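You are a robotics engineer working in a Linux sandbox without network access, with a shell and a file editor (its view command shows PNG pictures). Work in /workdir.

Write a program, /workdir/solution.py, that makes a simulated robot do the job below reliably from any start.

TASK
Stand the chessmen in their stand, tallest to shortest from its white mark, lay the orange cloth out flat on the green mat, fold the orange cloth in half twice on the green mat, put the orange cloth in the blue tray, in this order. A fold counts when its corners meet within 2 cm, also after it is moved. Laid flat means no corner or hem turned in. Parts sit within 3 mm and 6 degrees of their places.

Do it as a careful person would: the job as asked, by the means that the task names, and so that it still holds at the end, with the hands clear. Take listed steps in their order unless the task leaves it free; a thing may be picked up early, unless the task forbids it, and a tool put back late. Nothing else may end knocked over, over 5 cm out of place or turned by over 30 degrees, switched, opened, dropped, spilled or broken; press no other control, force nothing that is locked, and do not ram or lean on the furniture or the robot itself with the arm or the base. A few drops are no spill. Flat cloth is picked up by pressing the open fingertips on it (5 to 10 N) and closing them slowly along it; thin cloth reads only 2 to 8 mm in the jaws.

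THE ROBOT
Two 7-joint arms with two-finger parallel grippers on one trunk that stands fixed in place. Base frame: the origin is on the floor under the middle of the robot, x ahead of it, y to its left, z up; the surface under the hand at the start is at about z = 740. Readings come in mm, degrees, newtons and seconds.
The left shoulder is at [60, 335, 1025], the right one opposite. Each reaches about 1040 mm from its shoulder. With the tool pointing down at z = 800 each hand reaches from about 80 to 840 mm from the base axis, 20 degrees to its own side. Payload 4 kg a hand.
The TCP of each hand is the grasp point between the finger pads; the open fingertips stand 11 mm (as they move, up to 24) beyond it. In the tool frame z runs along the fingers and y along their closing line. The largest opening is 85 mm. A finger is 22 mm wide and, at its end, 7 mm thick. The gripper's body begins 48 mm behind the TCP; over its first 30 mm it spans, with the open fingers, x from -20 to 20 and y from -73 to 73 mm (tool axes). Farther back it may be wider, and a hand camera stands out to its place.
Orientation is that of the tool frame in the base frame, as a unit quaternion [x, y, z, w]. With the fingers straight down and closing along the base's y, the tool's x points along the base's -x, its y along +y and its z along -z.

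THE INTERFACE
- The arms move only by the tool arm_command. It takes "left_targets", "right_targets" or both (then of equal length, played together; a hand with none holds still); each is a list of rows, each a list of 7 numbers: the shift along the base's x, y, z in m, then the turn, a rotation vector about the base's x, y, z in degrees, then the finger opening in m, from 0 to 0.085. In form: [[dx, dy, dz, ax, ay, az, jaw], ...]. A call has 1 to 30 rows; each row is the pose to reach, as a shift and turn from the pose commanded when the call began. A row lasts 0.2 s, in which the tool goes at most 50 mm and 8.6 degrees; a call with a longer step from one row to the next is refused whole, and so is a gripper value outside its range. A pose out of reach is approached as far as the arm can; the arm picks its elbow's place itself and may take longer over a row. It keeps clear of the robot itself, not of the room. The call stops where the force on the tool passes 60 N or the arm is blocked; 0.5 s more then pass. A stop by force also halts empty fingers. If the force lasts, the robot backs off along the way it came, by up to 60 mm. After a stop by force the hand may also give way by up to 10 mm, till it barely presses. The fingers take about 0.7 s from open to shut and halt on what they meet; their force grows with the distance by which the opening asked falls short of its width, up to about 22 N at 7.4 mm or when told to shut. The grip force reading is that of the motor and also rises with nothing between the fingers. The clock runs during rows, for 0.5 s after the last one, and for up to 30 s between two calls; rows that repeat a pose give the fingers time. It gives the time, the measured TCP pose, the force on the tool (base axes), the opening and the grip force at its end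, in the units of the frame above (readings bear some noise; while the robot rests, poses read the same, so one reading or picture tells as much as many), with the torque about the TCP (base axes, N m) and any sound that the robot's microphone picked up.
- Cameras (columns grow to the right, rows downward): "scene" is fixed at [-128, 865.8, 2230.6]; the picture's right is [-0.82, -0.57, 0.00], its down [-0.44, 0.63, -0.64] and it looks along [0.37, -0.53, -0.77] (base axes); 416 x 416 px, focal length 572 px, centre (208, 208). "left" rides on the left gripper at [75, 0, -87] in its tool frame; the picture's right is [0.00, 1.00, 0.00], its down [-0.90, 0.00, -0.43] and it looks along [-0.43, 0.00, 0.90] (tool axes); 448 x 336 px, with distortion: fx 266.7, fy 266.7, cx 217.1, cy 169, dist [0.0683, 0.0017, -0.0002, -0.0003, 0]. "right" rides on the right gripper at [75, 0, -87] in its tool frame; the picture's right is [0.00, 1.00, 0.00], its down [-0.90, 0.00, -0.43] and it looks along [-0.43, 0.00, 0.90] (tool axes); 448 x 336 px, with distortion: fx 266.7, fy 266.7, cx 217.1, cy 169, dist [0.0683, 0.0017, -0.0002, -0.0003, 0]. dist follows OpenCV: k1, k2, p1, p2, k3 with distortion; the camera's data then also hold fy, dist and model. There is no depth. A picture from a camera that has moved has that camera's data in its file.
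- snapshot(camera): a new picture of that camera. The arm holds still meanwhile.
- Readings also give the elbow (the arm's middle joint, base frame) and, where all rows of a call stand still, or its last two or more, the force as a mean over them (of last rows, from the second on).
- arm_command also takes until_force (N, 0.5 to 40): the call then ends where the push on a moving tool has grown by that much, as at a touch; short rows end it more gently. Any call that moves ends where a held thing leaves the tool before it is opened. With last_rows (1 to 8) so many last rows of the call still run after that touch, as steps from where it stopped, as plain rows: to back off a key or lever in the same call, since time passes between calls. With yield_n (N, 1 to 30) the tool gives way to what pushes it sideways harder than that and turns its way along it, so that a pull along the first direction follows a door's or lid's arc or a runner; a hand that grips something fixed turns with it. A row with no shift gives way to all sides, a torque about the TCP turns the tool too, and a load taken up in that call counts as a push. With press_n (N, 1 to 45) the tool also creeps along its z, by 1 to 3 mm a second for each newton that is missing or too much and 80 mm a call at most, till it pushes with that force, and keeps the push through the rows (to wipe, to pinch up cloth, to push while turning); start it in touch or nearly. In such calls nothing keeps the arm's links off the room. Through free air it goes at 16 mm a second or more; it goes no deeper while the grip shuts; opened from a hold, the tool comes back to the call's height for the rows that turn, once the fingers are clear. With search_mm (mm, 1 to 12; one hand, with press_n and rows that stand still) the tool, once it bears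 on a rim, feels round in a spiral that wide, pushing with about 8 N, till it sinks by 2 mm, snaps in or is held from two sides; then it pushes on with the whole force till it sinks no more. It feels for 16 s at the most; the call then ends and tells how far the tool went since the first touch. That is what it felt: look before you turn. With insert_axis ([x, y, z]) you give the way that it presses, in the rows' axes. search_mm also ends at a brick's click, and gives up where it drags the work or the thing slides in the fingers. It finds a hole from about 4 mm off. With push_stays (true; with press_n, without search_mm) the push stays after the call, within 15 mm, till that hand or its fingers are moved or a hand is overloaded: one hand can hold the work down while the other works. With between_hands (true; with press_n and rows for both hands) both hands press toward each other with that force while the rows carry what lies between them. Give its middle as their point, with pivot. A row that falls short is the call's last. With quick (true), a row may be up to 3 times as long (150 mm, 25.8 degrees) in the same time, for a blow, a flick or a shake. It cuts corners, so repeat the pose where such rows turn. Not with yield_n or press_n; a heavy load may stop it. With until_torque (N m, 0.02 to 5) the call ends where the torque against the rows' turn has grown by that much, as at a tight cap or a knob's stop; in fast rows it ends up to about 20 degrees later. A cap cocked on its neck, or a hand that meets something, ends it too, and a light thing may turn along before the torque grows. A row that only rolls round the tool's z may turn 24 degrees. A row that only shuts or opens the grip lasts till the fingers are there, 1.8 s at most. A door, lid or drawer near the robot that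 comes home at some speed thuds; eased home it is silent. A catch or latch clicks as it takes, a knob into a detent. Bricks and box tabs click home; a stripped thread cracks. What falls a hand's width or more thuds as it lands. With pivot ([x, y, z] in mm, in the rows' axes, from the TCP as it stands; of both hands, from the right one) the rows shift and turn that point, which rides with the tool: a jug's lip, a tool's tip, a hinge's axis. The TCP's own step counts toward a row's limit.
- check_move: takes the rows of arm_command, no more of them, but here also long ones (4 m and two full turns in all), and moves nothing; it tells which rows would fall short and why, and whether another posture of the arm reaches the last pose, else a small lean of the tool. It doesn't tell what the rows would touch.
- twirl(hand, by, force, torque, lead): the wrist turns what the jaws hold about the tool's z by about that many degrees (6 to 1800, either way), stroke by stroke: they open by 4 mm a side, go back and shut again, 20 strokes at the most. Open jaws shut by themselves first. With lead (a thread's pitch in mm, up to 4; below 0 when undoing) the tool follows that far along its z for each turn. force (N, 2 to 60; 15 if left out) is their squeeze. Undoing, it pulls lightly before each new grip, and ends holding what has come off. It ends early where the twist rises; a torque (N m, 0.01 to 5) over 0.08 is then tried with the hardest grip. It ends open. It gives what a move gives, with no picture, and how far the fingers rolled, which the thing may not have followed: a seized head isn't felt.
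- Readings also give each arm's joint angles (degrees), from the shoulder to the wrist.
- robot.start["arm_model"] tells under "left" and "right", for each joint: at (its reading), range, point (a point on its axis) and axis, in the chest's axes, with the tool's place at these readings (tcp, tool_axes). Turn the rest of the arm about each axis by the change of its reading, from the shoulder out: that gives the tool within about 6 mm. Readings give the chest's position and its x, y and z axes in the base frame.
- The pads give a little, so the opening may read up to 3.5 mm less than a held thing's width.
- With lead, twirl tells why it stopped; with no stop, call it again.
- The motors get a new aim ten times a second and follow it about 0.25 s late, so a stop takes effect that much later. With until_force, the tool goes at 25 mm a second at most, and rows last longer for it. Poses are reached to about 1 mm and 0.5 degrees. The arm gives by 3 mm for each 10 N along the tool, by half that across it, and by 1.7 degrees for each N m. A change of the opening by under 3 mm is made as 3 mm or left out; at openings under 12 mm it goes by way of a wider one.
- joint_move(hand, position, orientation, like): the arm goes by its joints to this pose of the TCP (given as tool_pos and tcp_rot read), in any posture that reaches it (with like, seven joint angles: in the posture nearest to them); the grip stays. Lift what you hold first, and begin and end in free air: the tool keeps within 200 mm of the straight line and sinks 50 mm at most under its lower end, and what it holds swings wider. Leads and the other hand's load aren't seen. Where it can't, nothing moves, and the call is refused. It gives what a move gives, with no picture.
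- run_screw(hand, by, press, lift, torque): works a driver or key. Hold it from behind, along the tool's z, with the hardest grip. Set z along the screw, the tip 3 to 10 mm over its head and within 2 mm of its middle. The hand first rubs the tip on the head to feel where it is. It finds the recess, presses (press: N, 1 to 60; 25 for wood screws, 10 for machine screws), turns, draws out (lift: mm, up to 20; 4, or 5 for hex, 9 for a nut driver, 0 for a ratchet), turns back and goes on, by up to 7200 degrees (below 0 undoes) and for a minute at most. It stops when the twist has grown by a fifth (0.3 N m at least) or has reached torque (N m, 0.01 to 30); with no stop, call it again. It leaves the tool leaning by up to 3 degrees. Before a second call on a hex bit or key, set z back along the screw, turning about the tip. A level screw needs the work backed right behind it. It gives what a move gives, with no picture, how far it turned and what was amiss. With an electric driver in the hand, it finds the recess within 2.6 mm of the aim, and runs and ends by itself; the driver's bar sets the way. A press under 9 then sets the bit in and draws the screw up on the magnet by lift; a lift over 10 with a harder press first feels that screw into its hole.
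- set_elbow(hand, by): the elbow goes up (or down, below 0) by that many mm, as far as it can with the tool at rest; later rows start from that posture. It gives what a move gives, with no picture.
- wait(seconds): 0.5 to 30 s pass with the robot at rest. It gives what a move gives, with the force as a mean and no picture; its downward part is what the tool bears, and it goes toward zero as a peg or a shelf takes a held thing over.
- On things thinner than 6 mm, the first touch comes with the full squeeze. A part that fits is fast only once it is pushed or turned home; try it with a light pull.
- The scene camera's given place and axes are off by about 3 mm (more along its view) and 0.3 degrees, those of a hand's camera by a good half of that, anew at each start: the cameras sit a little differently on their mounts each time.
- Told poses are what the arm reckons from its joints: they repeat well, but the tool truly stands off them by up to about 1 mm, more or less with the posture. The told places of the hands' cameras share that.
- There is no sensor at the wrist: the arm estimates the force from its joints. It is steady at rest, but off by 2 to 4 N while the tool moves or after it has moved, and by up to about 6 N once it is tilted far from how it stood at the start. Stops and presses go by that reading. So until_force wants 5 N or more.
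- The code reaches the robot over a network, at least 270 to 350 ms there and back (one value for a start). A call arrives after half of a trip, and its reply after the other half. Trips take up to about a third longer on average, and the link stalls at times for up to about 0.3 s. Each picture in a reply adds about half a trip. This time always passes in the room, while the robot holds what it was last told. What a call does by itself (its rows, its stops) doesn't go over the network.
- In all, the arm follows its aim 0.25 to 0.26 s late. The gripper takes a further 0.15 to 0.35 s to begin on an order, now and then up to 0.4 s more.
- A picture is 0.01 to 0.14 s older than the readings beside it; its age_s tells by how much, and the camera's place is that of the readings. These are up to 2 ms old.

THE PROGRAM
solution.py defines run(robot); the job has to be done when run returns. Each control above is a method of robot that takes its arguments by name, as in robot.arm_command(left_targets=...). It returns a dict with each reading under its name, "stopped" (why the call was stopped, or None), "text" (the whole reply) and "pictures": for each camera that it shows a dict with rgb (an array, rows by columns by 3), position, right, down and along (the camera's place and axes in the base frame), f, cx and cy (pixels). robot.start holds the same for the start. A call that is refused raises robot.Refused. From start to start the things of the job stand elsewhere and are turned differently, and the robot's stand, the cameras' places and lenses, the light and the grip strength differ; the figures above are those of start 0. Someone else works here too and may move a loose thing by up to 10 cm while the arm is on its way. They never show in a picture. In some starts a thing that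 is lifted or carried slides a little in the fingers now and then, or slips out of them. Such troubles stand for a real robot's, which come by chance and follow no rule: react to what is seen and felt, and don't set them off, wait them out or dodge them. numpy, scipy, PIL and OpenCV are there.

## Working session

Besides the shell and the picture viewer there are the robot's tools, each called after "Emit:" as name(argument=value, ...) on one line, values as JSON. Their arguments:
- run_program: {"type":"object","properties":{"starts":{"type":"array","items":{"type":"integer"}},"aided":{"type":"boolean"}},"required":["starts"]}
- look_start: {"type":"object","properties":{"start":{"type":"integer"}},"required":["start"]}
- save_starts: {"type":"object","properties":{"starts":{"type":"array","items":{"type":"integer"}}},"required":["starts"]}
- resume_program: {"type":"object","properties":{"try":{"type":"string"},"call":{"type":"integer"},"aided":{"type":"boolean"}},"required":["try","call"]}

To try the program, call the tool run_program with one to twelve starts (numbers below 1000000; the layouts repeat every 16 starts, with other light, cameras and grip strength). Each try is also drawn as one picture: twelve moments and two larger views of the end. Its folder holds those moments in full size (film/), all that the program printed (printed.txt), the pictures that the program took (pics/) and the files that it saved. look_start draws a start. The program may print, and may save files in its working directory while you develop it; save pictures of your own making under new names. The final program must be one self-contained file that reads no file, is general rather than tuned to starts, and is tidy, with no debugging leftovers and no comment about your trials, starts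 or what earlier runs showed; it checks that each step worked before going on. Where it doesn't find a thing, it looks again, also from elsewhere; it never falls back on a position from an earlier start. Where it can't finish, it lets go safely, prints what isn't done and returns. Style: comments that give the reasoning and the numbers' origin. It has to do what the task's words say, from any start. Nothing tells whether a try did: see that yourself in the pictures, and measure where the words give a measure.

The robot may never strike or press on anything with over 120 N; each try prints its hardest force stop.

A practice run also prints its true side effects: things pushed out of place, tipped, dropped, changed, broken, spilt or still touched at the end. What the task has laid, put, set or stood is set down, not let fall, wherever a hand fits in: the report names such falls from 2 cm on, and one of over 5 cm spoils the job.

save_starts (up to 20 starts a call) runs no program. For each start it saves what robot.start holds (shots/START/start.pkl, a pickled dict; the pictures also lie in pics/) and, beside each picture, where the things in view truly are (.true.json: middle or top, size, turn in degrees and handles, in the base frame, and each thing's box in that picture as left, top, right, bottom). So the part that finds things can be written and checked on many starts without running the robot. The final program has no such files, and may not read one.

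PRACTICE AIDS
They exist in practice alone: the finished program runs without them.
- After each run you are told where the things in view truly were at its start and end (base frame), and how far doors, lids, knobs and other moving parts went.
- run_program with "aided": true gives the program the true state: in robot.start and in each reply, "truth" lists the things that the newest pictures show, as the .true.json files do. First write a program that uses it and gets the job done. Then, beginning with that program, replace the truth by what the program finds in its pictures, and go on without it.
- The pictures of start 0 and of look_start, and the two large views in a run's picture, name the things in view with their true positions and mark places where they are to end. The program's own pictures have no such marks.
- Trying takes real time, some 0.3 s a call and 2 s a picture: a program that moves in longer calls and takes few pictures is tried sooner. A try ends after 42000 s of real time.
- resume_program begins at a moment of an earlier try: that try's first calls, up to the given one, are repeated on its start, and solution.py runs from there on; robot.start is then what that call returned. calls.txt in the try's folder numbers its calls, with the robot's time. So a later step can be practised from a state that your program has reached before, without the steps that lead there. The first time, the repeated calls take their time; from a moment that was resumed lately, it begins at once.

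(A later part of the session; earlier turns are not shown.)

```bash
cd /workdir && cat dev/parts/70_cloth_moves.py dev/parts/90_run.py
```

```text
# ---- Handling the cloth

TRAY_SIZE, TRAY_RIM = 200.0, TABLE + 25.0


def hand_points(pose):
    """Points on a hand's gripper, wrist and camera, for the other hand to keep clear of."""
    half, tip = pose.jaw / 2, tip_length(pose.jaw)
    rings = [(11, half + 8, 0), (20, half + 45, 60), (38, 73, 100), (50, 50, 130), (50, 50, 220)]
    points = [(x * u, y * v, tip - back) for x, y, back in rings for u in (-1, 0, 1) for v in (-1, 0, 1)]
    points += [(x, y, z) for x in (60, 100) for y in (-35, 0, 35) for z in (-70, -130)]
    return pose.p + np.array(points) @ pose.axes.T


class ClothWork:
    """The looks and moves that the three cloth steps share."""
    PINCH_JAW = 50.0
    ANY_WAY = {turn: abs(turn) / 90.0 for turn in range(-165, 181, 15)}
    HOVER = 95.0                            # fingertips over the mat: clear of a heap and of the chessmen
    SWEEP = 11.0                            # and clear of a flat layer, but not of a curled corner

    def __init__(self, station, fixed):
        self.at, self.fixed = station, fixed            # fixed: points of the stand, the chessmen and the leaflet
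        self.tray, self.farthest = None, 0.0            # farthest: the largest x at which cloth has lain

    # -- Looking

    def scan(self, hand, low, high, yaw=0.0):
        """Maps that part of the table in strips, each seen from near enough for the stripe to show."""
        low, high, pictures = np.array(low), np.array(high), []
        counts = np.ceil((high - low) / (155.0, 430.0))
        xs, ys = [a + (b - a) * (np.arange(count) + 0.5) / count for a, b, count in zip(low, high, counts)]
        now = self.at.pose(hand)
        if now.tips[2] < MAT_TOP + self.HOVER:
            self.go({hand: [in_reach(hand, now.with_tips(now.tips[:2], MAT_TOP + self.HOVER))]})
        for x in sorted(xs, key=lambda x: x * np.sign(xs.mean() - now.p[0])):
            for y in ys:
                pose = Pose((*(x, y) + toward(yaw) * 10.0, MAT_TOP + 200.0), np.clip(yaw, *yaw_range(hand, (x, y))))
                while strain(hand, pose) > 0 and pose.p[0] > x - 90.0:       # the view reaches on between the fingers
                    pose = pose.but(by=(-10.0, 0.0, 0.0))
                self.go({hand: [in_reach(hand, pose)]}, rest=1)
                pictures.append(self.at.look(hand))
        cloth = ClothMap(pictures, low - 40.0, high + 40.0)
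        MAP(self, cloth, "scan", pictures)
        if cloth.openness < 0.05:
            raise LookAgain("the cloth isn't there")
        self.farthest = max(self.farthest, cloth.points[:, 0].max())
        return cloth

    def find_cloth(self, turn):
        """Finds the cloth and the tray in wide views, and maps the cloth from close by."""
        self.at.go_home("left")
        pictures = self.at.survey("right", turn)
        self.tray = find_flat(pictures, blue, TRAY_RIM - 5.0, TRAY_SIZE) or self.tray
        grid = Grid(*WORK_AREA, 6.0)
        found = grid.xy[largest(grid.mean(pictures, orange, MAT_TOP + 10.0) > 0.4)]
        if len(found) * grid.step ** 2 < 0.1 * CLOTH_SIDE ** 2:
            raise LookAgain("the cloth isn't in view")
        return self.scan("right", found.min(axis=0) - 15.0, found.max(axis=0) + 15.0)

    def scan_mat(self):
        """Maps the mat. The hand on its side reaches farthest over it."""
        middle = self.at.mat.middle
        hand = "left" if middle[1] > 0 else "right"
        self.at.go_home(OTHER[hand])
        cloth = self.scan(hand, middle - 205.0, middle + 205.0)
        if cloth.cut_off:
            raise LookAgain("the cloth isn't all on the mat")
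        return cloth

    # -- Moving

    def go(self, ways, **options):
        stopped = self.at.follow(ways, **options)
        STATE(self, "go", *ways)
        if stopped:
            raise LookAgain(stopped)

    def carry(self, ways, **options):
        """Moves hands that hold the cloth. So light a thing can leave the fingers without a stop."""
        self.go(ways, **options)
        if not all(self.holds(hand) for hand in ways):
            raise LookAgain("the cloth isn't in the fingers")

    def obstacles(self, other):
        points = [self.fixed, hand_points(other)]
        if self.tray is not None:
            rim = np.linspace(-0.5, 0.5, 15) * TRAY_SIZE
            points.append(self.tray.out([point for a in rim for b in rim[[0, -1]]
                                         for point in ((a, b, TRAY_RIM), (b, a, TRAY_RIM))]))
        # Beyond the cloth and the mat, the room isn't known to be free.
        limit = max(self.farthest, self.at.mat.middle[0] + MAT_SIZE) + 5.0
        points.append(np.moveaxis(np.mgrid[limit:limit + 1, -700:700:30, TABLE:TABLE + 200:30], 0, -1).reshape(-1, 3))
        return np.concatenate(points)

    def is_free(self, xy):
        """Whether the table is known to be bare around that place."""
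        nearest = np.linalg.norm(self.obstacles(self.at.home("left"))[:, :2] - xy, axis=1).min()
        return self.at.mat.within(xy)[0] > -MAT_SIZE / 2 - 20.0 and nearest > 35.0

    def plan_touch(self, hand, xy, camera_way, jaw, turns, other=None, lean=(0.0, 0.0)):
        """A pose with both fingertips on that place, the camera about that way, and how awkward it is.
        turns: {degrees by which the hand may be turned from that: what that costs}."""
        low, high = yaw_range(hand, xy)
        obstacles, plans = self.obstacles(other or self.at.pose(OTHER[hand])), [(None, math.inf)]
        obstacles = obstacles[np.linalg.norm(obstacles[:, :2] - xy, axis=1) < 260.0]
        for turn, cost in turns.items():
            yaw = low + (heading(camera_way) - 180.0 + turn - low) % 360.0
            if yaw <= high and cost < min(cost for _, cost in plans):
                pose = Pose((0, 0, 0), yaw, lean, jaw).with_tips(xy, self.at.ground(xy))
                pose = in_reach(hand, pose, toward(yaw), 35)        # so both fingers still touch
                tight = 10.0 - min(clearance(pose, obstacles), clearance(pose.but(by=UP * 60.0), obstacles))
                plans.append((pose, cost + norm(pose.lean) / 10.0 + max(strain(hand, pose), 0.0) + max(tight, 0.0)))
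        return min(plans, key=lambda plan: plan[1])

    def plan_hem_hold(self, hand, place, inward, camera_way, lean, other):
        """As plan_touch, for a ridge along the hem: one finger stands 10 mm outside it, the other 40 mm inside."""
        along = across(inward) * np.sign(across(inward) @ camera_way)
        pose, cost = self.plan_touch(hand, place + inward * 15.0, along, self.PINCH_JAW, {0: 0.0}, other, -along * lean)
        outer, inner = self.at.ground(place + np.outer((-14.0, 44.0), inward))
        return pose, cost + (1.0 if outer < inner else 6.0 if outer > inner else 0.0)     # the mat's edge is a step

    def hover(self, poses):
        ways = {}
        for hand, pose in poses.items():
            now = self.at.pose(hand)
            ways[hand] = [in_reach(hand, now.with_tips(now.tips[:2], max(now.tips[2], MAT_TOP + self.HOVER))),
                          in_reach(hand, pose.with_tips(pose.tips[:2], MAT_TOP + self.HOVER))]
        self.go(ways, rest=1)

    def press(self, poses, force):
        """Sets the fingertips on the cloth."""
        self.go({hand: [pose.but(by=UP * 2.5)] for hand, pose in poses.items()}, step=18.0)
        self.at.shift({hand: [(0, 0, 0, pose.jaw)] * 3 for hand, pose in poses.items()}, press_n=force)
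        STATE(self, "press", *poses)

    def pinch(self, poses):
        """Shuts the pressed fingers step by step, which gathers a ridge of the top layer, and lifts that a little.
        The last step is long, as the jaws reopen for one under 12 mm. Quite flat cloth may not buckle the first time,
        and a single layer (1 mm) in the jaws is a mere tip, which won't bear the cloth."""
        for _ in range(3):
            self.press(poses, 7.0)
            self.at.shift({hand: [(0, 0, 0, jaw) for jaw in (40.0, 28.0, 14.0, 0.0, 0.0, 0.0)] for hand in poses},
                          press_n=7.0)
            STATE(self, "pinch", *poses)
            self.at.shift({hand: [(0, 0, z, 0.0) for z in (3.0, 3.0, 8.0, 16.0, 28.0)] for hand in poses})
            STATE(self, "lifted", *poses)
            poses = {hand: pose for hand, pose in poses.items() if self.at.width(hand) < 1.4}
            if not poses:
                return
            LOG("MISSED", list(poses))
            self.go({hand: [pose.but(by=UP * 30.0)] for hand, pose in poses.items()}, rest=3)
        raise LookAgain("the fingers took no cloth")

    def holds(self, hand):
        return self.at.jaw[hand] == 0.0 and self.at.width(hand) > 1.0

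    def rise(self, *hands):
        poses = {hand: self.at.pose(hand) for hand in hands}
        self.go({hand: [in_reach(hand, pose.with_tips(pose.tips[:2], max(pose.tips[2], MAT_TOP + self.HOVER)))]
                 for hand, pose in poses.items()})

    def slide(self, hand, place, shift, sweep=0.0):
        """Presses the top layer down there and draws it along: the pads grip it better than what lies under it.
        Before that, the fingertips sweep so many mm that way, just over the cloth, to lay over what stands up.
        The hand turns as little as there is room for."""
        pose, cost = self.plan_touch(hand, place, toward(self.at.pose(hand).yaw + 180.0), 14.0, self.ANY_WAY)
        LOG("slide", hand, place, shift, cost)
        if cost > 15.0:
            raise LookAgain("there is no room for the hand")
        start = pose.but(by=(*unit(shift) * -sweep, 0.0))
        self.hover({hand: start})
        self.go({hand: [start.but(by=UP * self.SWEEP)]}, step=20.0)
        self.go({hand: [pose.but(by=UP * self.SWEEP)]}, step=12.0, rest=1)
        self.press({hand: pose}, 4.0)
        count = max(math.ceil(norm(shift) / 5.0), 1)
        self.at.shift({hand: [(*shift * min(row / count, 1.0), 0.0, 14.0) for row in range(1, count + 3)]}, press_n=4.0)
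        STATE(self, "drawn", hand)
        self.rise(hand)

    def steady_tray(self, cloth):
        """Holds the tray down with the left hand where the cloth touches its rim: a hem that is caught under
        so light a thing would take it along."""
        if self.tray is None or not 60.0 < abs(self.tray.within(cloth.points)).max(axis=1).min() < TRAY_SIZE / 2 + 15.0:
            return
        pose, cost = self.plan_touch("left", self.tray.middle, toward(-90.0), 14.0, self.ANY_WAY)
        LOG("steady tray", pose.lean, cost)
        if cost < 15.0:
            self.hover({"left": pose})
            self.press({"left": pose.but(by=UP * 4.0)}, 10.0)          # its floor is 4 mm thick

    def let_go(self, way, on=45.0):
        """Opens the hands while they go on that way: the ridges fall forward and unfold, clear of the rear fingers."""
        poses = {hand: self.at.pose(hand) for hand in HANDS if self.at.jaw[hand] == 0.0}
        steps = [(20.0, 0.0)] * 2 + [(on, z) for z in (10.0, 30.0, 60.0, 90.0)]
        self.at.follow({hand: [in_reach(hand, pose.but(jaw=45.0, by=(*way * ahead, z))) for ahead, z in steps]
                        for hand, pose in poses.items()})
        STATE(self, "let go", *poses)

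    def carrying(self, hand, xy, height, yaw, lean=(0.0, 0.0)):
        """The shut hand with its fingertips so high over the mat."""
        pose = Pose((0, 0, 0), np.clip(yaw, *yaw_range(hand, xy)), lean, 0.0)
        return in_reach(hand, pose.with_tips(xy, MAT_TOP + height))

    def put_down(self):
        """Lays on the mat what a hand still holds, and lets go."""
        for hand in HANDS:
            if self.holds(hand):
                now, xy = self.at.pose(hand), self.at.mat.out((60.0, 60.0 * SIDE[hand]))
                if now.tips[2] > MAT_TOP + 50.0:
                    self.at.move(hand, self.carrying(hand, xy, 30.0, now.yaw))
            self.at.shift({hand: [(0, 0, 0, self.PINCH_JAW)] * 3})
            self.at.go_home(hand)


class Curtain:
    """The cloth between both hands. turn is the way from the right hand to the left one; both lean outward."""

    def __init__(self, work, lean):
        self.work, self.at, self.lean = work, work.at, lean
        self.middle, self.span, self.turn = self.measure()
        # The ridges in the fingers are to run along the line between the hands.
        self.twists = {hand: 180.0 * round((self.at.pose(hand).yaw - self.turn) / 180.0) for hand in HANDS}

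    def measure(self):
        left, right = (self.at.pose(hand).tips[:2] for hand in HANDS)
        return (left + right) / 2, norm(left - right), 90.0 + wrap(heading(left - right) - 90.0)

    def ways(self, stations):
        """stations: (middle, height of the fingertips, turn)"""
        return {hand: [self.work.carrying(hand, middle + SIDE[hand] * toward(turn) * self.span / 2, height,
                                          turn + self.twists[hand], SIDE[hand] * toward(turn) * self.lean)
                       for middle, height, turn in stations] for hand in HANDS}

    def carry(self, stations, **options):
        self.work.carry(self.ways(stations), **options)

    def hang(self, middle, turn, widest):
        """Lifts the cloth clear of the mat before it goes far, and moves the hands apart till it is taut."""
        self.carry([(self.middle + (middle - self.middle) * part, height, self.turn + (turn - self.turn) * part)
                    for part, height in ((0.0, 90.0), (0.15, 200.0), (0.6, CLOTH_SIDE), (1.0, CLOTH_SIDE))], rest=2)
        self.span = max(widest, self.span + 4.0)
        taut = self.at.follow(self.ways([(middle, CLOTH_SIDE, turn)]), step=2.5, until_force=6.0)
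        STATE(self.work, "taut", *HANDS)
        self.span = self.measure()[1] - (3.0 if taut else 0.0)


# ---- The job

STEPS = ("stand the chessmen in their stand", "lay the cloth out flat", "fold the cloth twice",
         "put the cloth in the tray")


def do_cloth(work, done):
    """A fold that isn't neat can't be mended, so the cloth is then laid out anew."""
    folding = Folding(work)
    for attempt in range(8):
        try:
            flat = Spreading(work).run(attempt > 0)
            LOG("FLAT", work.at.read["clock"])
            done.add(STEPS[1])
            packet = folding.twice(folding.once(flat))
            done.add(STEPS[2])
            folding.pack(packet)
            done.add(STEPS[3])
            return
        except LookAgain as why:
            LOG("FOLD FAILED", why, work.at.read["clock"])
            report(why)
            done.difference_update(STEPS[1:])
            work.put_down()
    raise GiveUp("the folds don't come out neat")


def run(robot):
    at, done, work = Station(robot), set(), None
    try:
        at.get_bearings()
        chess = Chess(at)
        chess.run()
        done.add(STEPS[0])
        LOG("CHESS", at.read["clock"])
        work = ClothWork(at, chess.obstacles())
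        do_cloth(work, done)
        # The row has to hold at the end too.
        at.go_home("right")
        done.remove(STEPS[0])
        chess.run()
        done.add(STEPS[0])
    except Exception as why:
        print("Gave up:", why)
        import traceback; LOG(traceback.format_exc())  # DEBUG
        if work:
            work.put_down()
    at.go_home(*HANDS)
    missing = [step for step in STEPS if step not in done]
    print("Not done: " + "; ".join(missing) if missing else "All done.")
    LOG("END", at.read["clock"])
```

```bash
cd /workdir && cat dev/parts/80_spread.py dev/parts/60_cloth_sight.py
```

```text
# ---- Step 2: laying the cloth out

class Spreading:
    """Opens the cloth in three lays, each of which bares what the next one holds. Drawn by a corner, it lies as a
    kite. Hung from that corner and a point beside the kite's tail, it lies doubled askew, so that a whole hem sticks
    out. Hung from that hem, it is a plain curtain."""
    INSET = 32.0                            # from a corner's tip to where both fingers just stand on the cloth
    ASKEW = {turn: abs(turn) / 15.0 for turn in (0, 15, -15, 30, -30, 45, -45)}     # from square across a corner
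    EITHER_WAY = {**ASKEW, **{turn + 180: cost + 0.5 for turn, cost in ASKEW.items()}}

    def __init__(self, work):
        self.work, self.at = work, work.at

    def plan_corner(self, corner):
        return self.work.plan_touch("right", corner.inside(self.INSET), corner.inward, self.work.PINCH_JAW,
                                    self.EITHER_WAY)

    def choose_corner(self, cloth):
        """The surest corner in reach, else a point of the rim that sticks out, else the middle (in the tray)."""
        holds, points = cloth.corners()[:6], cloth.points
        for angle in range(0, 360, 30):
            reach = (points - points.mean(axis=0)) @ toward(angle)
            tip = points[reach > reach.max() - 3.0].mean(axis=0)
            inward = heading(points[np.linalg.norm(points - tip, axis=1) < 70.0].mean(axis=0) - tip)
            holds.append(Corner(tip, [toward(inward - 45.0), toward(inward + 45.0)], 0.15 + reach.max() / 1000, False))
        holds.append(Corner(points.mean(axis=0) + (self.INSET, 0.0), [toward(135.0), toward(225.0)], 0.0, False))
        return max(holds, key=lambda hold: hold.score - self.plan_corner(hold)[1] / 15.0)

    def part_layers(self, corner):
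        """A pinch takes all the corners that lie on each other. So the top one is first drawn off the others."""
        shift = -corner.inward * 55.0
        if not self.work.is_free(corner.tip + shift):
            return corner
        self.work.slide("right", corner.inside(28.0), shift)
        return Corner(corner.tip + shift, corner.hems, corner.score, True)

    def take(self, corner):
        """Pinches a corner with the right hand, where a close look finds it."""
        work = self.work
        for _ in range(2):
            pose, cost = self.plan_corner(corner)
            if cost > 12.0:
                raise LookAgain("there is no room at the corner")
            work.hover({"right": pose})
            close = ClothMap([self.at.look("right")], corner.tip - 90.0, corner.tip + 90.0)
            MAP(work, close, "close")
            if not close.read(close.cloth, corner.inside(self.INSET) + [(0, 0), (6, 6), (-6, -6)]).any():
                raise LookAgain("the cloth isn't where it was")
            alike = [other for other in close.corners() if other.score > SURE
                     and norm(other.tip - corner.tip) < 35.0 and other.inward @ corner.inward > 0.7]
            alike.sort(key=lambda other: norm(other.tip - corner.tip))
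            moved, corner = (norm(alike[0].tip - corner.tip), alike[0]) if alike else (0.0, corner)
            if moved < 15.0:
                break
        pose, _ = self.plan_corner(corner)
        work.hover({"right": pose})
        work.pinch({"right": pose})
        return corner

    def kite(self, cloth, corner):
        """Lifts the cloth by that corner and draws it along the mat's diagonal. Gives the outline of the kite,
        which the right hand still holds."""
        work, mat = self.work, self.at.mat
        corner = self.take(corner)
        work.steady_tray(cloth)
        now = self.at.pose("right")
        yaw = -225.0 if toward(now.yaw) @ corner.inward > 0 else -45.0       # either way the cloth trails straight
        start, end = mat.out([(-130.0, 130.0), (165.0, -165.0)])
        # 400 mm is the cloth's diagonal, less what the fingers hold.
        work.carry({"right": [work.carrying("right", now.tips[:2], z, now.yaw) for z in (100, 200, 300, 400)]})
        self.at.go_home("left")
        work.carry({"right": [work.carrying("right", start, 400.0, yaw)]}, rest=3)
        work.carry({"right": [work.carrying("right", start + (end - start) * part, 360.0 - 325.0 * part, yaw)
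                              for part in (0.0, 0.33, 0.66, 1.0)]}, step=30.0)
        LOG("kite")
        return Outline(work.scan("left", mat.middle - (175.0, 205.0), mat.middle + (130.0, 205.0)))

    def open_up(self, cloth, layered):
        """The first two lays. A short kite wasn't held by a corner, but its tail is one: it gets a second go."""
        self.at.go_home("left")
        corner = self.choose_corner(cloth)
        kite = self.kite(cloth, self.part_layers(corner) if layered else corner)
        held = self.at.pose("right").tips[:2]
        if kite.corners and np.linalg.norm(kite.points - held, axis=1).max() < 290.0:
            self.at.go_home("left")
            self.work.let_go(np.zeros(2))
            kite = self.kite(kite.cloth, max(kite.corners, key=lambda corner: norm(corner.tip - held)))
        self.double(kite)

    def double(self, kite):
        """Takes the kite's hem up to 135 mm from its tail too, and lays it so that the bared hem faces the robot."""
        work, mat, held = self.work, self.at.mat, self.at.pose("right").tips[:2]
        tail, plans = np.argmax(np.linalg.norm(kite.points - held, axis=1)), []
        # A hold on the near side leaves the smaller part on top, where it shows.
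        for side, cost in ((1, 0.0), (-1, 1.5)):
            shown = kite.hem[(tail + side * np.arange(135)) % len(kite.hem)].sum()
            place = kite.points[(tail + side * max(shown, 100)) % len(kite.hem)]
            way = unit(held - place)
            pose, awkward = work.plan_touch("left", kite.foothold(place + way * self.INSET, 22.0), way, work.PINCH_JAW,
                                            self.ASKEW)
            plans.append((cost + awkward + (135 - shown) / 20.0, pose))
        cost, pose = min(plans, key=lambda plan: plan[0])
        LOG("double", [plan[0] for plan in plans])
        if cost > 20.0:
            raise LookAgain("there is no room beside the right hand")
        work.hover({"left": pose})
        work.pinch({"left": pose})
        # Turned by 25 degrees, the doubled cloth keeps off the tray and the stand. It hangs about 220 mm deep.
        lane, curtain = Frame(mat.out((55.0, -25.0)), mat.turn + 25.0), Curtain(work, 8.0)
        curtain.hang(lane.out((-190.0, 0.0)), lane.turn + 90.0, 320.0)
        curtain.carry([(lane.out((x, 0.0)), height, lane.turn + 90.0) for x, height in
                       ((-240.0, 270.0), (-235.0, 245.0), (-165.0, 180.0), (-80.0, 100.0), (-20.0, 30.0), (0.0, 8.0))],
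                      step=30.0, rest=1)
        work.let_go(toward(lane.turn), 30.0)

    def plan_hem(self, outline):
        """The best hem for both hands, or None: their poses and lean, the way to lay it (1 is away from the robot),
        and how far each is from a corner. Under 150 mm apart, the hands' cameras would meet."""
        work, best = self.work, (170.0, None)
        for first, last, merit in outline.stretches(150.0):
            for way, ends in ((1.0, (first, last)), (-1.0, (last, first))):
                line = outline.points[ends[0]] - outline.points[ends[1]]
                lean, turn = max(215.0 - norm(line), 0.0) / 3.5, abs(wrap(heading(line) - 90.0))
                if turn > 100.0:
                    continue
                poses, worth = {}, merit - turn / 6.0 + 8.0 * way
                for hand, end in zip(HANDS, ends):
                    place, inward = outline.points[end], outline.inward[end]
                    poses[hand], cost = work.plan_hem_hold(hand, place, inward, -SIDE[hand] * line, lean,
                                                           poses.get("left") or self.at.home("right"))
                    worth -= 8.0 * cost
                LOG("   hem", outline.points[list(ends)], merit, worth)
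                if worth > best[0] and not arms_meet({hand: pose.but(by=UP * 95.0) for hand, pose in poses.items()}):
                    best = (worth, (poses, lean, way, outline.to_corner[list(ends)]))
        return best[1]

    def lay(self, poses, lean, way, to_corner):
        """Lays the cloth with its other face up: then the pinched hem ends on top and springs open, not underneath."""
        work, mat = self.work, self.at.mat
        work.hover(poses)
        work.pinch(poses)
        curtain, known = Curtain(work, lean), to_corner < Outline.HOLD + 30.0
        # A little to the near right of the mat's middle, the folds have more room beside the leaflet and the stand.
        lane = Frame(mat.out((-7.0, -7.0)), mat.turn + 90.0 - 90.0 * way)
        widest = min(curtain.span + 60.0, CLOTH_SIDE + 3.0 - np.where(known, to_corner, 22.0).sum())
        aside = ((CLOTH_SIDE - curtain.span) / 2 - to_corner[known]) @ np.array([1, -1])[known] / max(known.sum(), 1)
        curtain.hang(lane.out((-180.0, aside * way)), mat.turn + 90.0, widest)
        LOG("lay", way > 0, curtain.span, to_corner, aside)
        # 250 to 270 mm hang below the fingers. The lower hem brushes the mat first, which turns it back, not under.
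        curtain.carry([(lane.out((x, aside * way)), height, mat.turn + 90.0) for x, height in
                       ((-180.0, 280.0), (-100.0, 215.0), (-6.0, 135.0), (78.0, 35.0), (100.0, 6.0))],
                      step=30.0, rest=1)
        work.let_go(toward(lane.turn))

    def is_flat(self, outline, slack=0.0):
        """Every side has its length and shows its stripe all along, and the mat shows all around. A corner that is
        turned in falls short by 17 mm or more. With a slack of 1, smoothing can make up the rest."""
        return (outline.is_square and outline.cloth.openness > 0.955 - 0.035 * slack
                and outline.sides.min() > CLOTH_SIDE - 12.0 - 25.0 * slack
                and (~outline.hem & (outline.to_corner > 55.0)).sum() <= 25 * slack
                and outline.missing.max() < 12.0 + 20.0 * slack and self.at.past_mat(outline.points).max() < -2.0)

    def smooth(self, outline):
        """Corners that were pinched stay curled: strokes them down, and draws them out to the full diagonal."""
        for index, (hand, corner) in enumerate(zip(("left", "left", "right", "right"), outline.corners)):
            short = CLOTH_SIDE * math.sqrt(2) - norm(corner.tip - outline.tips[index - 2])
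            self.at.go_home(OTHER[hand])
            self.work.slide(hand, corner.inside(22.0), -corner.inward * np.clip(2.0 + short / 2, 3.0, 16.0), 55.0)

    def run(self, laid):
        """Gives the flat cloth's outline. Unlike a heap, a cloth that was laid before may lie in even layers."""
        cloth, smoothed, poor_lays, mishaps = None, False, 0, 0
        for turn in range(30):
            try:
                cloth = cloth or self.work.find_cloth(turn)
                outline = Outline(cloth)
                LOG("OUTLINE", cloth.openness, outline.is_square and (outline.sides, outline.missing, (~outline.hem & (outline.to_corner > 55.0)).sum(), self.at.past_mat(outline.points).max()))
                if smoothed and self.is_flat(outline):
                    return outline
                # Hem lays that leave the cloth half shut have held two layers.
                poor_lays *= cloth.openness < 0.6
                # A cloth that couldn't be folded as it lay is laid anew, however flat it is.
                smoothed = not smoothed and self.is_flat(outline, 1.0) and (turn > 0 or not laid)
                hem = not smoothed and poor_lays < 2 and mishaps < 3 and self.plan_hem(outline)
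                if smoothed:
                    self.smooth(outline)
                elif hem:
                    poor_lays += 1
                    self.lay(*hem)
                else:
                    layered, poor_lays = poor_lays >= 2 or laid and cloth.openness < 0.4, 0
                    self.open_up(cloth, layered)
                laid, mishaps = True, 0
                cloth = self.work.scan_mat()
            except LookAgain as why:
                report(why)
                self.work.put_down()
                cloth, mishaps = None, (mishaps + 1) % 4
        raise GiveUp("the cloth doesn't lie flat on the mat")


# ---- Seeing the cloth

CLOTH_SIDE = 295.0
HEM = 6.0                                   # from an edge to the middle of the dark stripe along it
SURE = 0.6                                  # a corner's least score: creases that cross reach about half


class Corner:
    """A corner's tip, the ways of its two hems, how surely it is a corner, and whether nothing lies under it."""

    def __init__(self, tip, hems, score, free):
        self.tip, self.hems, self.score, self.free = tip, hems, score, free
        self.inward = unit(hems[0] + hems[1])

    def inside(self, depth):
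        return self.tip + self.inward * depth


def frame_corner(frame, signs, tip):
    """The corner of a rectangle in that frame, toward those ends of its axes (each 1 or -1)."""
    return Corner(tip, [-signs[0] * toward(frame.turn), -signs[1] * across(toward(frame.turn))], 1.0, True)


class ClothMap:
    """The cloth and its hem stripe from above, in cells of 1 mm, each from the picture that sees it best."""

    def __init__(self, pictures, low, high, z=MAT_TOP + 2.0):
        self.grid = Grid(low, high, 1.0)
        points = self.grid.at(z)
        layers = [picture.sample(points, picture.rgb, picture.free) for picture in pictures]
        merits = np.array([(free > 0.99) / np.linalg.norm(points - picture.position, axis=-1)
                           for picture, (_, free) in zip(pictures, layers)])
        self.seen = merits.max(axis=0) > 0
        rgb = np.take_along_axis(np.array([rgb for rgb, _ in layers]), merits.argmax(axis=0)[None, ..., None], 0)[0]
        self.rgb = cv2.GaussianBlur(rgb * self.seen[..., None], (0, 0), 0.9)
        self.cloth = ndimage.binary_opening((orange(self.rgb) > 0.5) & self.seen, iterations=2)
        self.cloth &= largest(ndimage.binary_dilation(self.cloth, iterations=6))
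        self.stripe = self.find_stripe(self.rgb)
        # The way the stripe runs, as a complex number of twice its angle, so that forward and back agree.
        blur = ndimage.gaussian_filter
        slope = blur(self.stripe, 1.0, (1, 0)) + 1j * blur(self.stripe, 1.0, (0, 1))
        self.course = -blur(slope ** 2, 1.8) / (blur(abs(slope) ** 2, 1.8) + 1e-4)

    def find_stripe(self, rgb):
        """The stripe is a thin dip in green, of which cloth, mat and table have about as much. So is a crease, but
        that lies in a broad red glow, and is hardly redder than its sides. How much redder the stripe looks goes
        with the camera's sharpness."""
        disc = cv2.getStructuringElement(cv2.MORPH_ELLIPSE, (9, 9))
        red, green_part = np.log(rgb[..., 0] + 10.0), np.log(rgb[..., 1] + 10.0)
        dip = cv2.morphologyEx(green_part, cv2.MORPH_BLACKHAT, disc)
        hue = cv2.morphologyEx(green_part - red, cv2.MORPH_CLOSE, disc)
        glow, redder = np.median(hue[self.cloth]) - hue if self.cloth.any() else hue, hue - (green_part - red)
        lines = ramp(dip, 0.06, 0.2) * (1.0 - ramp(glow, 0.05, 0.14)) * ndimage.binary_erosion(self.cloth)
        usual = np.percentile(redder[lines > 0.8], 70) if (lines > 0.8).any() else 0.0
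        return lines * ramp(redder / max(usual, 0.09), 0.25, 0.55)

    def read(self, image, xy):
        """That map's values at those places; 0 off the map."""
        cells = np.round(np.moveaxis(np.asarray(xy) - self.grid.low, -1, 0))
        return ndimage.map_coordinates(np.float32(image), cells.reshape(2, -1), order=0).reshape(cells.shape[1:])

    @property
    def points(self):
        return self.grid.xy[self.cloth]

    @property
    def openness(self):
        return self.cloth.sum() / CLOTH_SIDE ** 2

    @property
    def cut_off(self):
        return (self.cloth & ~ndimage.binary_erosion(self.seen, iterations=4)).any()

    def along_stripe(self, xy, ways):
        """How much the stripe shows at those places, or 1 mm beside them, and runs those ways."""
        doubled = (ways[..., 0] + 1j * ways[..., 1]) ** 2
        agreement = self.read(self.course.real, xy) * doubled.real + self.read(self.course.imag, xy) * doubled.imag
        return self.read(cv2.dilate(np.float32(self.stripe), np.ones((3, 3))), xy) * ramp(agreement, 0.3, 0.7)

    def corners(self):
        """Places from which the stripe runs on in two ways about square to each other, and in no other."""
        places = self.grid.xy[ndimage.binary_dilation(self.stripe > 0.4)]
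        if not len(places):
            return []
        ways = np.array([toward(angle) for angle in range(0, 360, 10)])[:, None]
        rays = self.along_stripe(places[:, None, None] + ways * np.arange(5.0, 26.0, 2.0)[:, None], ways)
        arms = np.minimum(rays[..., :5].mean(axis=-1), rays[..., 5:].mean(axis=-1))
        behind = np.roll(rays[..., 1:5].mean(axis=-1), 18, axis=1)
        scores = np.array([(np.minimum(arms, np.roll(arms, -steps, 1)) - np.maximum(behind, np.roll(behind, -steps, 1)))
                           * (1.0 - 0.03 * (steps - 8.5) ** 2) for steps in range(6, 12)]).transpose(1, 0, 2)
        best, found = scores.max(axis=(1, 2)), []
        while best.max() > 0.3:
            # The scores have a flat top: take its middle.
            near = np.linalg.norm(places - places[np.argmax(best)], axis=1) < 10.0
            index, steps, first = np.nonzero(scores[near] > 0.93 * best.max())
            vertex = places[near][index].mean(axis=0)
            hems = [unit(ways[turn % 36, 0].sum(axis=0)) for turn in (first, first + steps + 6)]
            outer = [not self.read(self.cloth, vertex + np.outer((6, 12, 18), hem) + side * across(hem) * 12.0).any()
                     for hem, side in zip(hems, (-1, 1))]
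            # A hem that is folded over bends like a corner, but has its flap on one outer side.
            tip = vertex - unit(hems[0] + hems[1]) * HEM * math.sqrt(2)
            found.append(Corner(tip, hems, best.max() * (0.75, 0.5, 1.0)[sum(outer)], all(outer)))
            best[near] = 0.0
        return sorted(found, key=lambda corner: -corner.score)

    def outermost(self, inward):
        """The tip that sticks out most against that way; the map rounds it off by 2 mm."""
        depths = self.points @ inward
        return self.points[depths < depths.min() + 1.5].mean(axis=0) - inward * 2.0

    def top_corner(self, corner, within):
        """The top one's tip, of the corners that lie on each other about there, or None.
        The stripes of lower layers can only show outside the top one's, so its stripes meet farthest in."""
        places = self.grid.xy[ndimage.binary_dilation(self.stripe > 0.4)]
        places = places[np.linalg.norm(places - corner.inside(15.0), axis=1) < within]
        ways = np.array([[[toward(heading(hem) + turn)] for turn in range(-30, 31, 6)] for hem in corner.hems])
        rays = self.along_stripe(places[:, None, None, None] + ways * np.arange(5.0, 30.0, 2.0)[:, None], ways)
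        arms = np.minimum(rays[..., :6].mean(axis=-1), rays[..., 6:].mean(axis=-1)).max(axis=-1)
        met = places[arms.min(axis=-1) > SURE]
        if not len(met):
            return None
        vertex = met[np.linalg.norm(met - met[np.argmax(met @ corner.inward)], axis=1) < 7.0].mean(axis=0)
        return vertex - corner.inward * HEM * math.sqrt(2)


class Outline:
    """The cloth's rim, a point to each mm with the cloth on its left, and where it is a hem rather than a fold."""
    HOLD = 48.0                             # from a corner to where a hem is held: a pinch nearer to it curls it up

    def __init__(self, cloth):
        self.cloth = cloth
        rims, _ = cv2.findContours(np.uint8(cloth.cloth), cv2.RETR_EXTERNAL, cv2.CHAIN_APPROX_NONE)
        rim = ndimage.gaussian_filter1d(cloth.grid.place(max(rims, key=len)[:, 0, ::-1]), 2.0, axis=0, mode="wrap")
        run = np.cumsum(np.linalg.norm(rim - np.roll(rim, 1, axis=0), axis=1))
        self.points = np.column_stack([np.interp(np.arange(run[-1]), run, part, period=run[-1]) for part in rim.T])
        ways = ndimage.gaussian_filter1d(self.points, 5.0, axis=0, order=1, mode="wrap")
        self.ways = ways / (np.linalg.norm(ways, axis=1, keepdims=True) + 1e-9)
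        self.inward = self.ways[:, ::-1] * (-1.0, 1.0)
        self.is_square = cloth.openness > 0.88
        self.corners = self.square() if self.is_square else [corner for corner in cloth.corners()
                                                             if corner.free and corner.score > SURE]
        self.tips = np.reshape([corner.tip for corner in self.corners], (-1, 2))
        self.to_corner = np.linalg.norm(self.points[:, None] - self.tips, axis=-1).min(axis=1, initial=np.inf)
        inside = self.points[:, None] + self.inward[:, None] * np.arange(2.0, 2 * HEM)[:, None]
        striped = cloth.along_stripe(inside, self.ways[:, None]).max(axis=1) > 0.3
        self.hem = ndimage.median_filter(striped | (self.to_corner < 16.0), 15, mode="wrap")

    def square(self):
        """Where the hems of a nearly flat cloth would meet: far left, near left, near right and far right.
        A curled corner bends its hems over 50 mm, so each is fitted from there to its middle."""
        middle, _, angle = cv2.minAreaRect(np.float32(self.points))
        frame, corners = Frame(middle, wrap(angle, 90.0)), []
        for signs in ((1, 1), (-1, 1), (-1, -1), (1, -1)):
            points = frame.within(self.points) * signs
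            (a, b), (c, d) = [np.polyfit(*hem[(hem > 0).all(axis=1) & (hem[:, 0] < CLOTH_SIDE / 2 - 50.0)].T, 1)
                              for hem in (points, points[:, ::-1])]
            corners.append(frame_corner(frame, signs, frame.out(np.linalg.solve([[-a, 1], [1, -c]], [b, d]) * signs)))
        return corners

    @property
    def sides(self):
        return np.linalg.norm(np.roll(self.tips, -1, axis=0) - self.tips, axis=1)

    @property
    def missing(self):
        """How far each corner falls short of its tip."""
        return np.array([((self.points - corner.tip) @ corner.inward).min() for corner in self.corners])

    def foothold(self, xy, margin):
        """The place nearest to xy that lies on the cloth, that far from its rim, or as far as it gets."""
        depth = ndimage.distance_transform_edt(self.cloth.cloth)
        inner = self.cloth.grid.xy[depth >= min(margin, depth.max())]
        return inner[np.argmin(np.linalg.norm(inner - xy, axis=1))]

    def stretches(self, shortest):
        """(first point, last point, merit) for two hands to hold one hem by, the best one of each hem."""
        straight = (np.roll(self.ways, 5, axis=0) * np.roll(self.ways, -5, axis=0)).sum(axis=1) > 0.8
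        holds = np.flatnonzero(ndimage.minimum_filter1d(self.hem & straight, 27, mode="wrap"))[::2]
        if not len(holds):
            return []
        # A stripe where the inner finger will stand is that of a second layer, which would be pinched along.
        under_finger = [self.points[holds] + self.inward[holds] * depth + self.ways[holds] * beside
                        for depth in range(16, 48, 2) for beside in (-6, 0, 6)]
        too_near = self.HOLD - self.to_corner[holds]
        worth = (50.0 * (too_near > -4.0) - 2.0 * np.maximum(too_near, 0.0)
                 - 40.0 * ramp(self.cloth.read(self.cloth.stripe, under_finger).sum(axis=0), 1.5, 4.0))
        chords = self.points[holds][None] - self.points[holds][:, None]
        spans, runs = np.linalg.norm(chords, axis=-1) + 1e-6, (holds[None] - holds[:, None]) % len(self.hem)
        along = np.minimum((chords * self.ways[holds][None]).sum(axis=-1),
                           (chords * self.ways[holds][:, None]).sum(axis=-1)) / spans
        gaps = np.cumsum(np.tile(~self.hem, 2))
        merits = spans + worth[None] + worth[:, None] - 0.8 * (gaps[holds[:, None] + runs] - gaps[holds[:, None]])
        merits[(spans < shortest) | (spans > CLOTH_SIDE - 25.0) | (runs > 1.15 * spans) | (along < 0.8)] = -np.inf
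        found = []
        while merits.max() > 0:
            first, last = np.unravel_index(np.argmax(merits), merits.shape)
            found.append((holds[first], holds[last], merits[first, last]))
            merits[chords @ unit(chords[first, last]) > 0.7 * spans] = -np.inf
        return found


class Folded:
    """A folded cloth from above. Its frame is that of the rectangle round it, the first axis nearest to turn."""

    def __init__(self, cloth, turn):
        middle, _, angle = cv2.minAreaRect(np.float32(cloth.points))
        self.cloth, self.frame = cloth, Frame(middle, turn + wrap(angle - turn, 90.0))
        self.size = np.ptp(self.frame.within(cloth.points), axis=0)

    def corner(self, x, y):
        """The outline's corner that way (each 1 or -1)."""
        return frame_corner(self.frame, (x, y), self.cloth.outermost(unit(self.frame.middle - self.frame.out((x, y)))))

    def edge(self, xy, inward, reach):
        """Where a line through xy enters the outline, for pads that reach so far to its sides. The map trims 2 mm."""
        depth, aside = Frame(xy, heading(inward)).within(self.cloth.points).T
        return xy + inward * (np.percentile(depth[abs(aside) < reach], 0.5) - 2.0)

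    def gap(self, x, y):
        """How far the top layer's corner that way lies from the corners that stick out under it."""
        corner = self.corner(x, y)
        top = self.cloth.top_corner(corner, 40.0)
        tips = [self.cloth.outermost(toward(heading(corner.inward) + turn)) for turn in (-20.0, 0.0, 20.0)]
        return math.inf if top is None else max(norm(top - tip) for tip in tips)

    def lies_on(self, colour):
        """Whether that colour shows all round it."""
        away = ndimage.distance_transform_edt(~self.cloth.cloth)
        LOG("lies on", (colour(self.cloth.rgb[(away > 4.0) & (away < 7.0)]) > 0.3).mean())
        return (colour(self.cloth.rgb[(away > 4.0) & (away < 7.0)]) > 0.3).mean() > 0.85

    def is_plain(self, size):
        """Whether it is a full rectangle of about that size (creases bulge by 6 mm), with no hem lying across it."""
        cloth, depth = self.cloth, ndimage.distance_transform_edt(self.cloth.cloth)
        course = cloth.course * np.exp(-2j * math.radians(self.frame.turn))
        astray = (cloth.stripe > 0.5) & ((depth > 40.0) | (depth > 14.0) & (abs(course.imag) > 0.85 * abs(course.real)))
        LOG("plain", self.size, cloth.cloth.sum() / self.size.prod(), astray.sum())
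        full = cloth.cloth.sum() > 0.91 * self.size.prod()
        return abs(self.size - 3.0 - size).max() < 10.0 and full and astray.sum() < 90
```

```bash
cd /workdir && cat dev/parts/e.py dev/parts/r6.py dev/parts/dbg2.py dev/sh.sh dev/mk.sh dev/parts/run.py dev/seq.sh dev/callat.sh dev/packat.sh
```

```text
NS=[0]
def SHOT(w,tag):
    at=w.at; NS[0]+=1
    cv2.imwrite('s%02d_%s.jpg'%(NS[0],tag),at.shoot('right')['rgb'][...,::-1]); 
    if TCLOTH(at) is None: at.shoot('scene')
    LOG('SHOT',NS[0],tag,at.pose('right').tips,at.force('right')[2],at.width('right'),TC(at))
def bite2(self,packet):
    work, at, way, jaw = self.work, self.at, toward(packet.frame.turn), JAW
    inward = across(way); edge = packet.edge(packet.frame.middle, inward, 11.0)
    upright = self.plan("right", edge, way, jaw)
    def ramp_at(depth, aside, lean, floor):
        out, up = toward(lean)
        return upright.but(lean=-inward * lean).with_tips(edge + way*aside + inward * (jaw / 2 * out + depth), floor + 7.0 * up)
    start=ramp_at(-12,0,30,MAT_TOP)
    work.hover({"right": start}); work.press({"right": start}, 5.0)
    floor = MAT_TOP + at.pose("right").tips[2] - start.tips[2]
    LOG('bite',edge,floor)
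    for k,(path,step) in enumerate(PATHS):
        work.go({"right":[ramp_at(*p,floor+0.5*(p[2]>35)) for p in path]},step=step,rest=1); SHOT(work,'p%d'%k)
    at.shift({"right": [(0, 0, 0, jaw) for jaw in (26.0, 14.0, 0.0, 0.0, 0.0)]})
    SHOT(work,'shut')
    if at.width('right')<1.5: raise GiveUp('miss')
def zig(d0,d1,n,amp,l0,l1): return [(d0+(d1-d0)*i/n,amp*(-1)**i*(i<n),l0+(l1-l0)*min(1,2.0*i/n)) for i in range(n+1)]
JAW=38.0
PATHS=[([(-4,0,30),(-4,0,11)],6),([(4,0,11)],2),([(5,0,30)],3),([(7,0,50),(16,0,50)],5)]
def run(robot):
    at,w=setup(robot); f=Folding(w); Folding.bite=bite2; Folding.GAP=60
    T=np.array(TCLOTH(at)['centre'][:2]); packet=f.look_at(Frame(T,0.0)); TT(w,'PACKET','right')
    try: f.pack(packet)
    except Exception as why: LOG('FAILED',why)
def run(robot):
    at,w=setup(robot); f=Folding(w); T=np.array(TCLOTH(at)['centre'][:2])
    packet=f.look_at(Frame(T,0.0)); TT(w,'PACKET','right')
    _go=w.go
    def go(ways,**o):
        _go(ways,**o)
        if at.pose('right').tips[2]<760 and at.jaw['right']>0: SHOT(w,'go')
    w.go=go
    _tow=f.tow
    def tow(*a): SHOT(w,'bitten'); _tow(*a)
    f.tow=tow
    _c=w.carry
    def carry(ways,**o):
        for p in ways['right']: _c({'right':[p]},**o); SHOT(w,'carry')
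    w.carry=carry
    try: f.pack(packet); print('DONE')
    except LookAgain as why: print(why); LOG('FAILED',why)
NS=[0]
def SHOT(w,tag):
    at=w.at; NS[0]+=1
    cv2.imwrite('s%02d_%s.jpg'%(NS[0],tag),at.shoot('right')['rgb'][...,::-1]); 
    if TCLOTH(at) is None: at.shoot('scene')
    LOG('SHOT',NS[0],tag,at.pose('right').tips,at.width('right'),TC(at))
Folding.GAP=60.0

import re,pickle
np.set_printoptions(precision=1,suppress=True,linewidth=250)
LOGF=open('log.txt','w')
def fmt(v):
    if isinstance(v,(float,np.floating)): return '%.2f'%v
    if isinstance(v,(list,tuple)): return '['+' '.join(fmt(x) for x in v)+']'
    return re.sub(r'\s+',' ',str(v)).replace('[ ','[')
def LOG(*a): print(*[fmt(x) for x in a],file=LOGF,flush=True)
def NOTES(r):
    for l in r['text'].split('\n'):
        if not l.startswith(('left_','right_','chest','clock','taken')) and 'joints allow' not in l and 'as much as was asked' not in l: LOG('    >',l[:200])
def TRUE(a,tag,name,*v):
    r=a.read; h='left'
    t=[(np.array(x['centre']),x['tilt'] if 'brass' in x['name'] else x['yaw']) for x in r.get('truth',[]) if ('brass' in x['name'] and name in x['name']) or 'stand' in x['name']]
    LOG(tag,name,'t%.0f'%r['clock'],np.array(r[h+'_tool_pos']),'w%s'%r[h+'_width'],*v,'|',t)
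    NOTES(r)
def TCLOTH(a):
    t=[x for x in a.read.get('truth',[]) if 'cloth' in x['name']]
    return t[0] if t else None
def STATE(w,tag,*hands):
    r=w.at.read; c=TCLOTH(w.at)
    LOG('  ',tag,'t%.0f'%r['clock'],*[x for h in hands for x in (h[0],np.array(r[h+'_tool_pos']).round().astype(int),'y%.0f l%.0f'%(w.at.pose(h).yaw,norm(w.at.pose(h).lean)),'F',np.array(r[h+'_wrist_force']),'w%s'%r[h+'_width'])])
    NOTES(r)
NMAP=[0]
def MAP(w,m,tag,pictures=None):
    c=TCLOTH(w.at); cs=m.corners(); NMAP[0]+=1
    a=np.ascontiguousarray(m.rgb.copy())
    px=lambda p:tuple(int(round(v)) for v in (np.array(p[:2])-m.grid.low)[::-1])
    for k in cs:
        if k.score>0.3:
            for h in k.hems: cv2.line(a,px(k.tip),px(k.tip+h*22),(0,255,0) if k.free else (0,255,255),1)
            cv2.putText(a,'%.2f'%k.score,px(k.tip+[-4,4]),0,0.45,(255,255,255),1)
    T=np.array(c['own_corners']) if c else None
    for t in (T if c else []): cv2.circle(a,px(t),4,(255,0,255),1)
    cv2.putText(a,'%d %s t%.0f o%.2f'%(NMAP[0],tag,w.at.read['clock'],m.openness),(3,a.shape[0]-6),0,0.5,(255,255,0),1)
    cv2.imwrite('map_%03d_%s.jpg'%(NMAP[0],tag),np.clip(a,0,255).astype(np.uint8)[...,::-1],[1,90])
    if pictures: pickle.dump(dict(pics=[dict(p.__dict__,rgb=np.float16(p.rgb),soft=None,brass=None,free=np.uint8(p.free)) for p in pictures],low=m.grid.low,shape=m.cloth.shape,truth=c,mat=w.at.mat.middle),open('map_%03d_%s.pkl'%(NMAP[0],tag),'wb'))
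    LOG('MAP',NMAP[0],tag,'t%.0f'%w.at.read['clock'],'open',m.openness,[(k.tip.round().astype(int),k.score,'F' if k.free else '', ('e%.0f'%np.linalg.norm(T[:,:2]-k.tip,axis=1).min()) if c else '') for k in cs[:5]],'|',c and (T.round().astype(int),c['top_z'],c['lies_open']))
def TC(a,ref=None):
    c=TCLOTH(a)
    if not c: return None
    T=np.array(c['own_corners']); D=np.linalg.norm(T[:,None,:2]-T[None,:,:2],axis=-1)
    return (T.round().astype(int),"top",c["top_z"],"max",D.max(),"pairs",np.sort(D,1)[:,1].max())+(((T-T[np.argmin(T[:,2])]).round().astype(int),) if D.max()<60 else ())
def setup(robot):
    at=Station(robot); at.gains={h:np.array([1.15,1.2,1.25]) for h in HANDS}
    at.shoot('scene'); T=at.read['truth']
    get=lambda n,k:[t for t in T if n in t['name'] and k in t]
    mat=get('green mat','top')[0]['top'][:2]
    at.mat=Frame(mat,0.0); at.leaflet=Frame((mat[0]+178,mat[1]+300),0.0)
    pts=[leaflet_points(at.leaflet)]
    for t in get('stand','centre'):
        pts.append(Frame(t['centre'][:2],t['yaw']).out(np.moveaxis(np.mgrid[-130:131:10,-26:27:13,760:761],0,-1).reshape(-1,3)))
    for t in get('brass','centre'):
        pts.append(np.array([[t['centre'][0]+a,t['centre'][1]+b,z] for a in(-10,10) for b in(-10,10) for z in np.arange(760,2*t['centre'][2]-752,10)]))
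    w=ClothWork(at,np.concatenate([p for p in pts if len(p)]))
    tr=get('tray','centre'); w.tray=Frame(tr[0]['centre'][:2],wrap(tr[0]['yaw'],90.0)) if tr else Frame((mat[0]-60,mat[1]-340),0.0)
    LOG('setup',mat,w.tray.middle,w.tray.turn,len(w.fixed))
    at.go_home('left')
    at.move('right',in_reach('right',Pose((mat[0]-80,mat[1]-120,1040),0,jaw=at.jaw['right'])))
    at.gains={h:white_balance([at.shoot('right')]) for h in HANDS}
    return at,w
def TT(w,tag,hand=None):
    if 'truth' not in w.at.robot.start: return
    at=w.at; hand=hand or min(HANDS,key=lambda h:at.pose(h).p[2])
    at.shoot(hand); c=TCLOTH(at)
    if c is None: at.shoot('scene')
    LOG(tag,'c%d'%CALLS(at),at.width('left'),at.width('right'),TC(at))
def CALLS(at): return round(at.read['clock'])
def _shoot(self,hand):
    reply=self.robot.snapshot(camera=hand); self.read['truth']=reply.get('truth',[]); return reply['pictures'][hand]
Station.shoot=_shoot
#!/bin/bash
cd /workdir; for d in $(ls -d runs/*/ | tail -${1:-1}); do echo $d; grep -h "^SHOT\|^PACKET\|^bite\|^JUDGE\|^LOOK\|^FAIL\|^STAGE3\|^DOWN3\|^IN TRAY" $d/log.txt | sed 's/top.*max/max/; s/pairs.*//' | cut -c1-150; F="$F $d/s*.jpg"; done; python3 dev/crop.py 120,100,340,300 ${2:-5} 1.3 1.5 $F
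#!/bin/bash
cd /workdir/dev/parts; cat [0-9][0-9]_*.py dbg2.py ${1:-run.py} > /workdir/solution.py; python3 -c "import ast;ast.parse(open('/workdir/solution.py').read())"
LIMIT=2400
_scan=ClothWork.scan
def _s(self,*a):
    if self.at.read['clock']>LIMIT: raise GiveUp('time')
    return _scan(self,*a)
ClothWork.scan=_s
#!/bin/bash
for d in "$@"; do echo -n "== ${d#runs/} "; grep "^OUTLINE\|^FOLD FAILED\|^LOOK AGAIN\|^lay\|^kite\|^slide\|^FLAT\|^MISSED\|^CHESS\|^END\|^REFUSED\|^IN TRAY" $d/log.txt | awk '/^OUTLINE/{printf "o%s ",$2; next} /^lay/{printf "lay%d ",$3; next} /^kite/{printf "K "; next} /^slide/{printf "s"; next} /^FLAT/{printf "FLAT%d ",$2; next} /^MISSED/{printf "miss "; next} {printf "[%s] ",substr($0,1,75)}'; echo; done
#!/bin/bash
# callat.sh rundir TAG [n]: the call at which the nth log line with that tag (FLAT or F1 map) happened
d=runs/$1; n=${2:-1}
t=$(grep "^FLAT" $d/log.txt | sed -n ${n}p | awk '{print $2}')
awk -v t=$t '$2<=t+0.01{c=$1} END{print "flat",c}' $d/calls.txt
t=$(awk -v n=$n '/^FLAT/{k++} k==n && /^MAP/{print $4; exit}' $d/log.txt | tr -d t)
awk -v t=$t '$2<=t+0.6{c=$1} END{print "half",c}' $d/calls.txt
#!/bin/bash
# call number of the look that precedes each tow
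for d in "$@"; do echo -n "$d: "; for t in $(grep -B12 "^tray" $d/log.txt | grep "^MAP" | awk '{print substr($4,2)}'); do awk -v t=$t '$2<=t+0.6 && $4=="snapshot"{n=$1} END{printf "%s(t%s) ",n,t}' $d/calls.txt; done; echo; done
```

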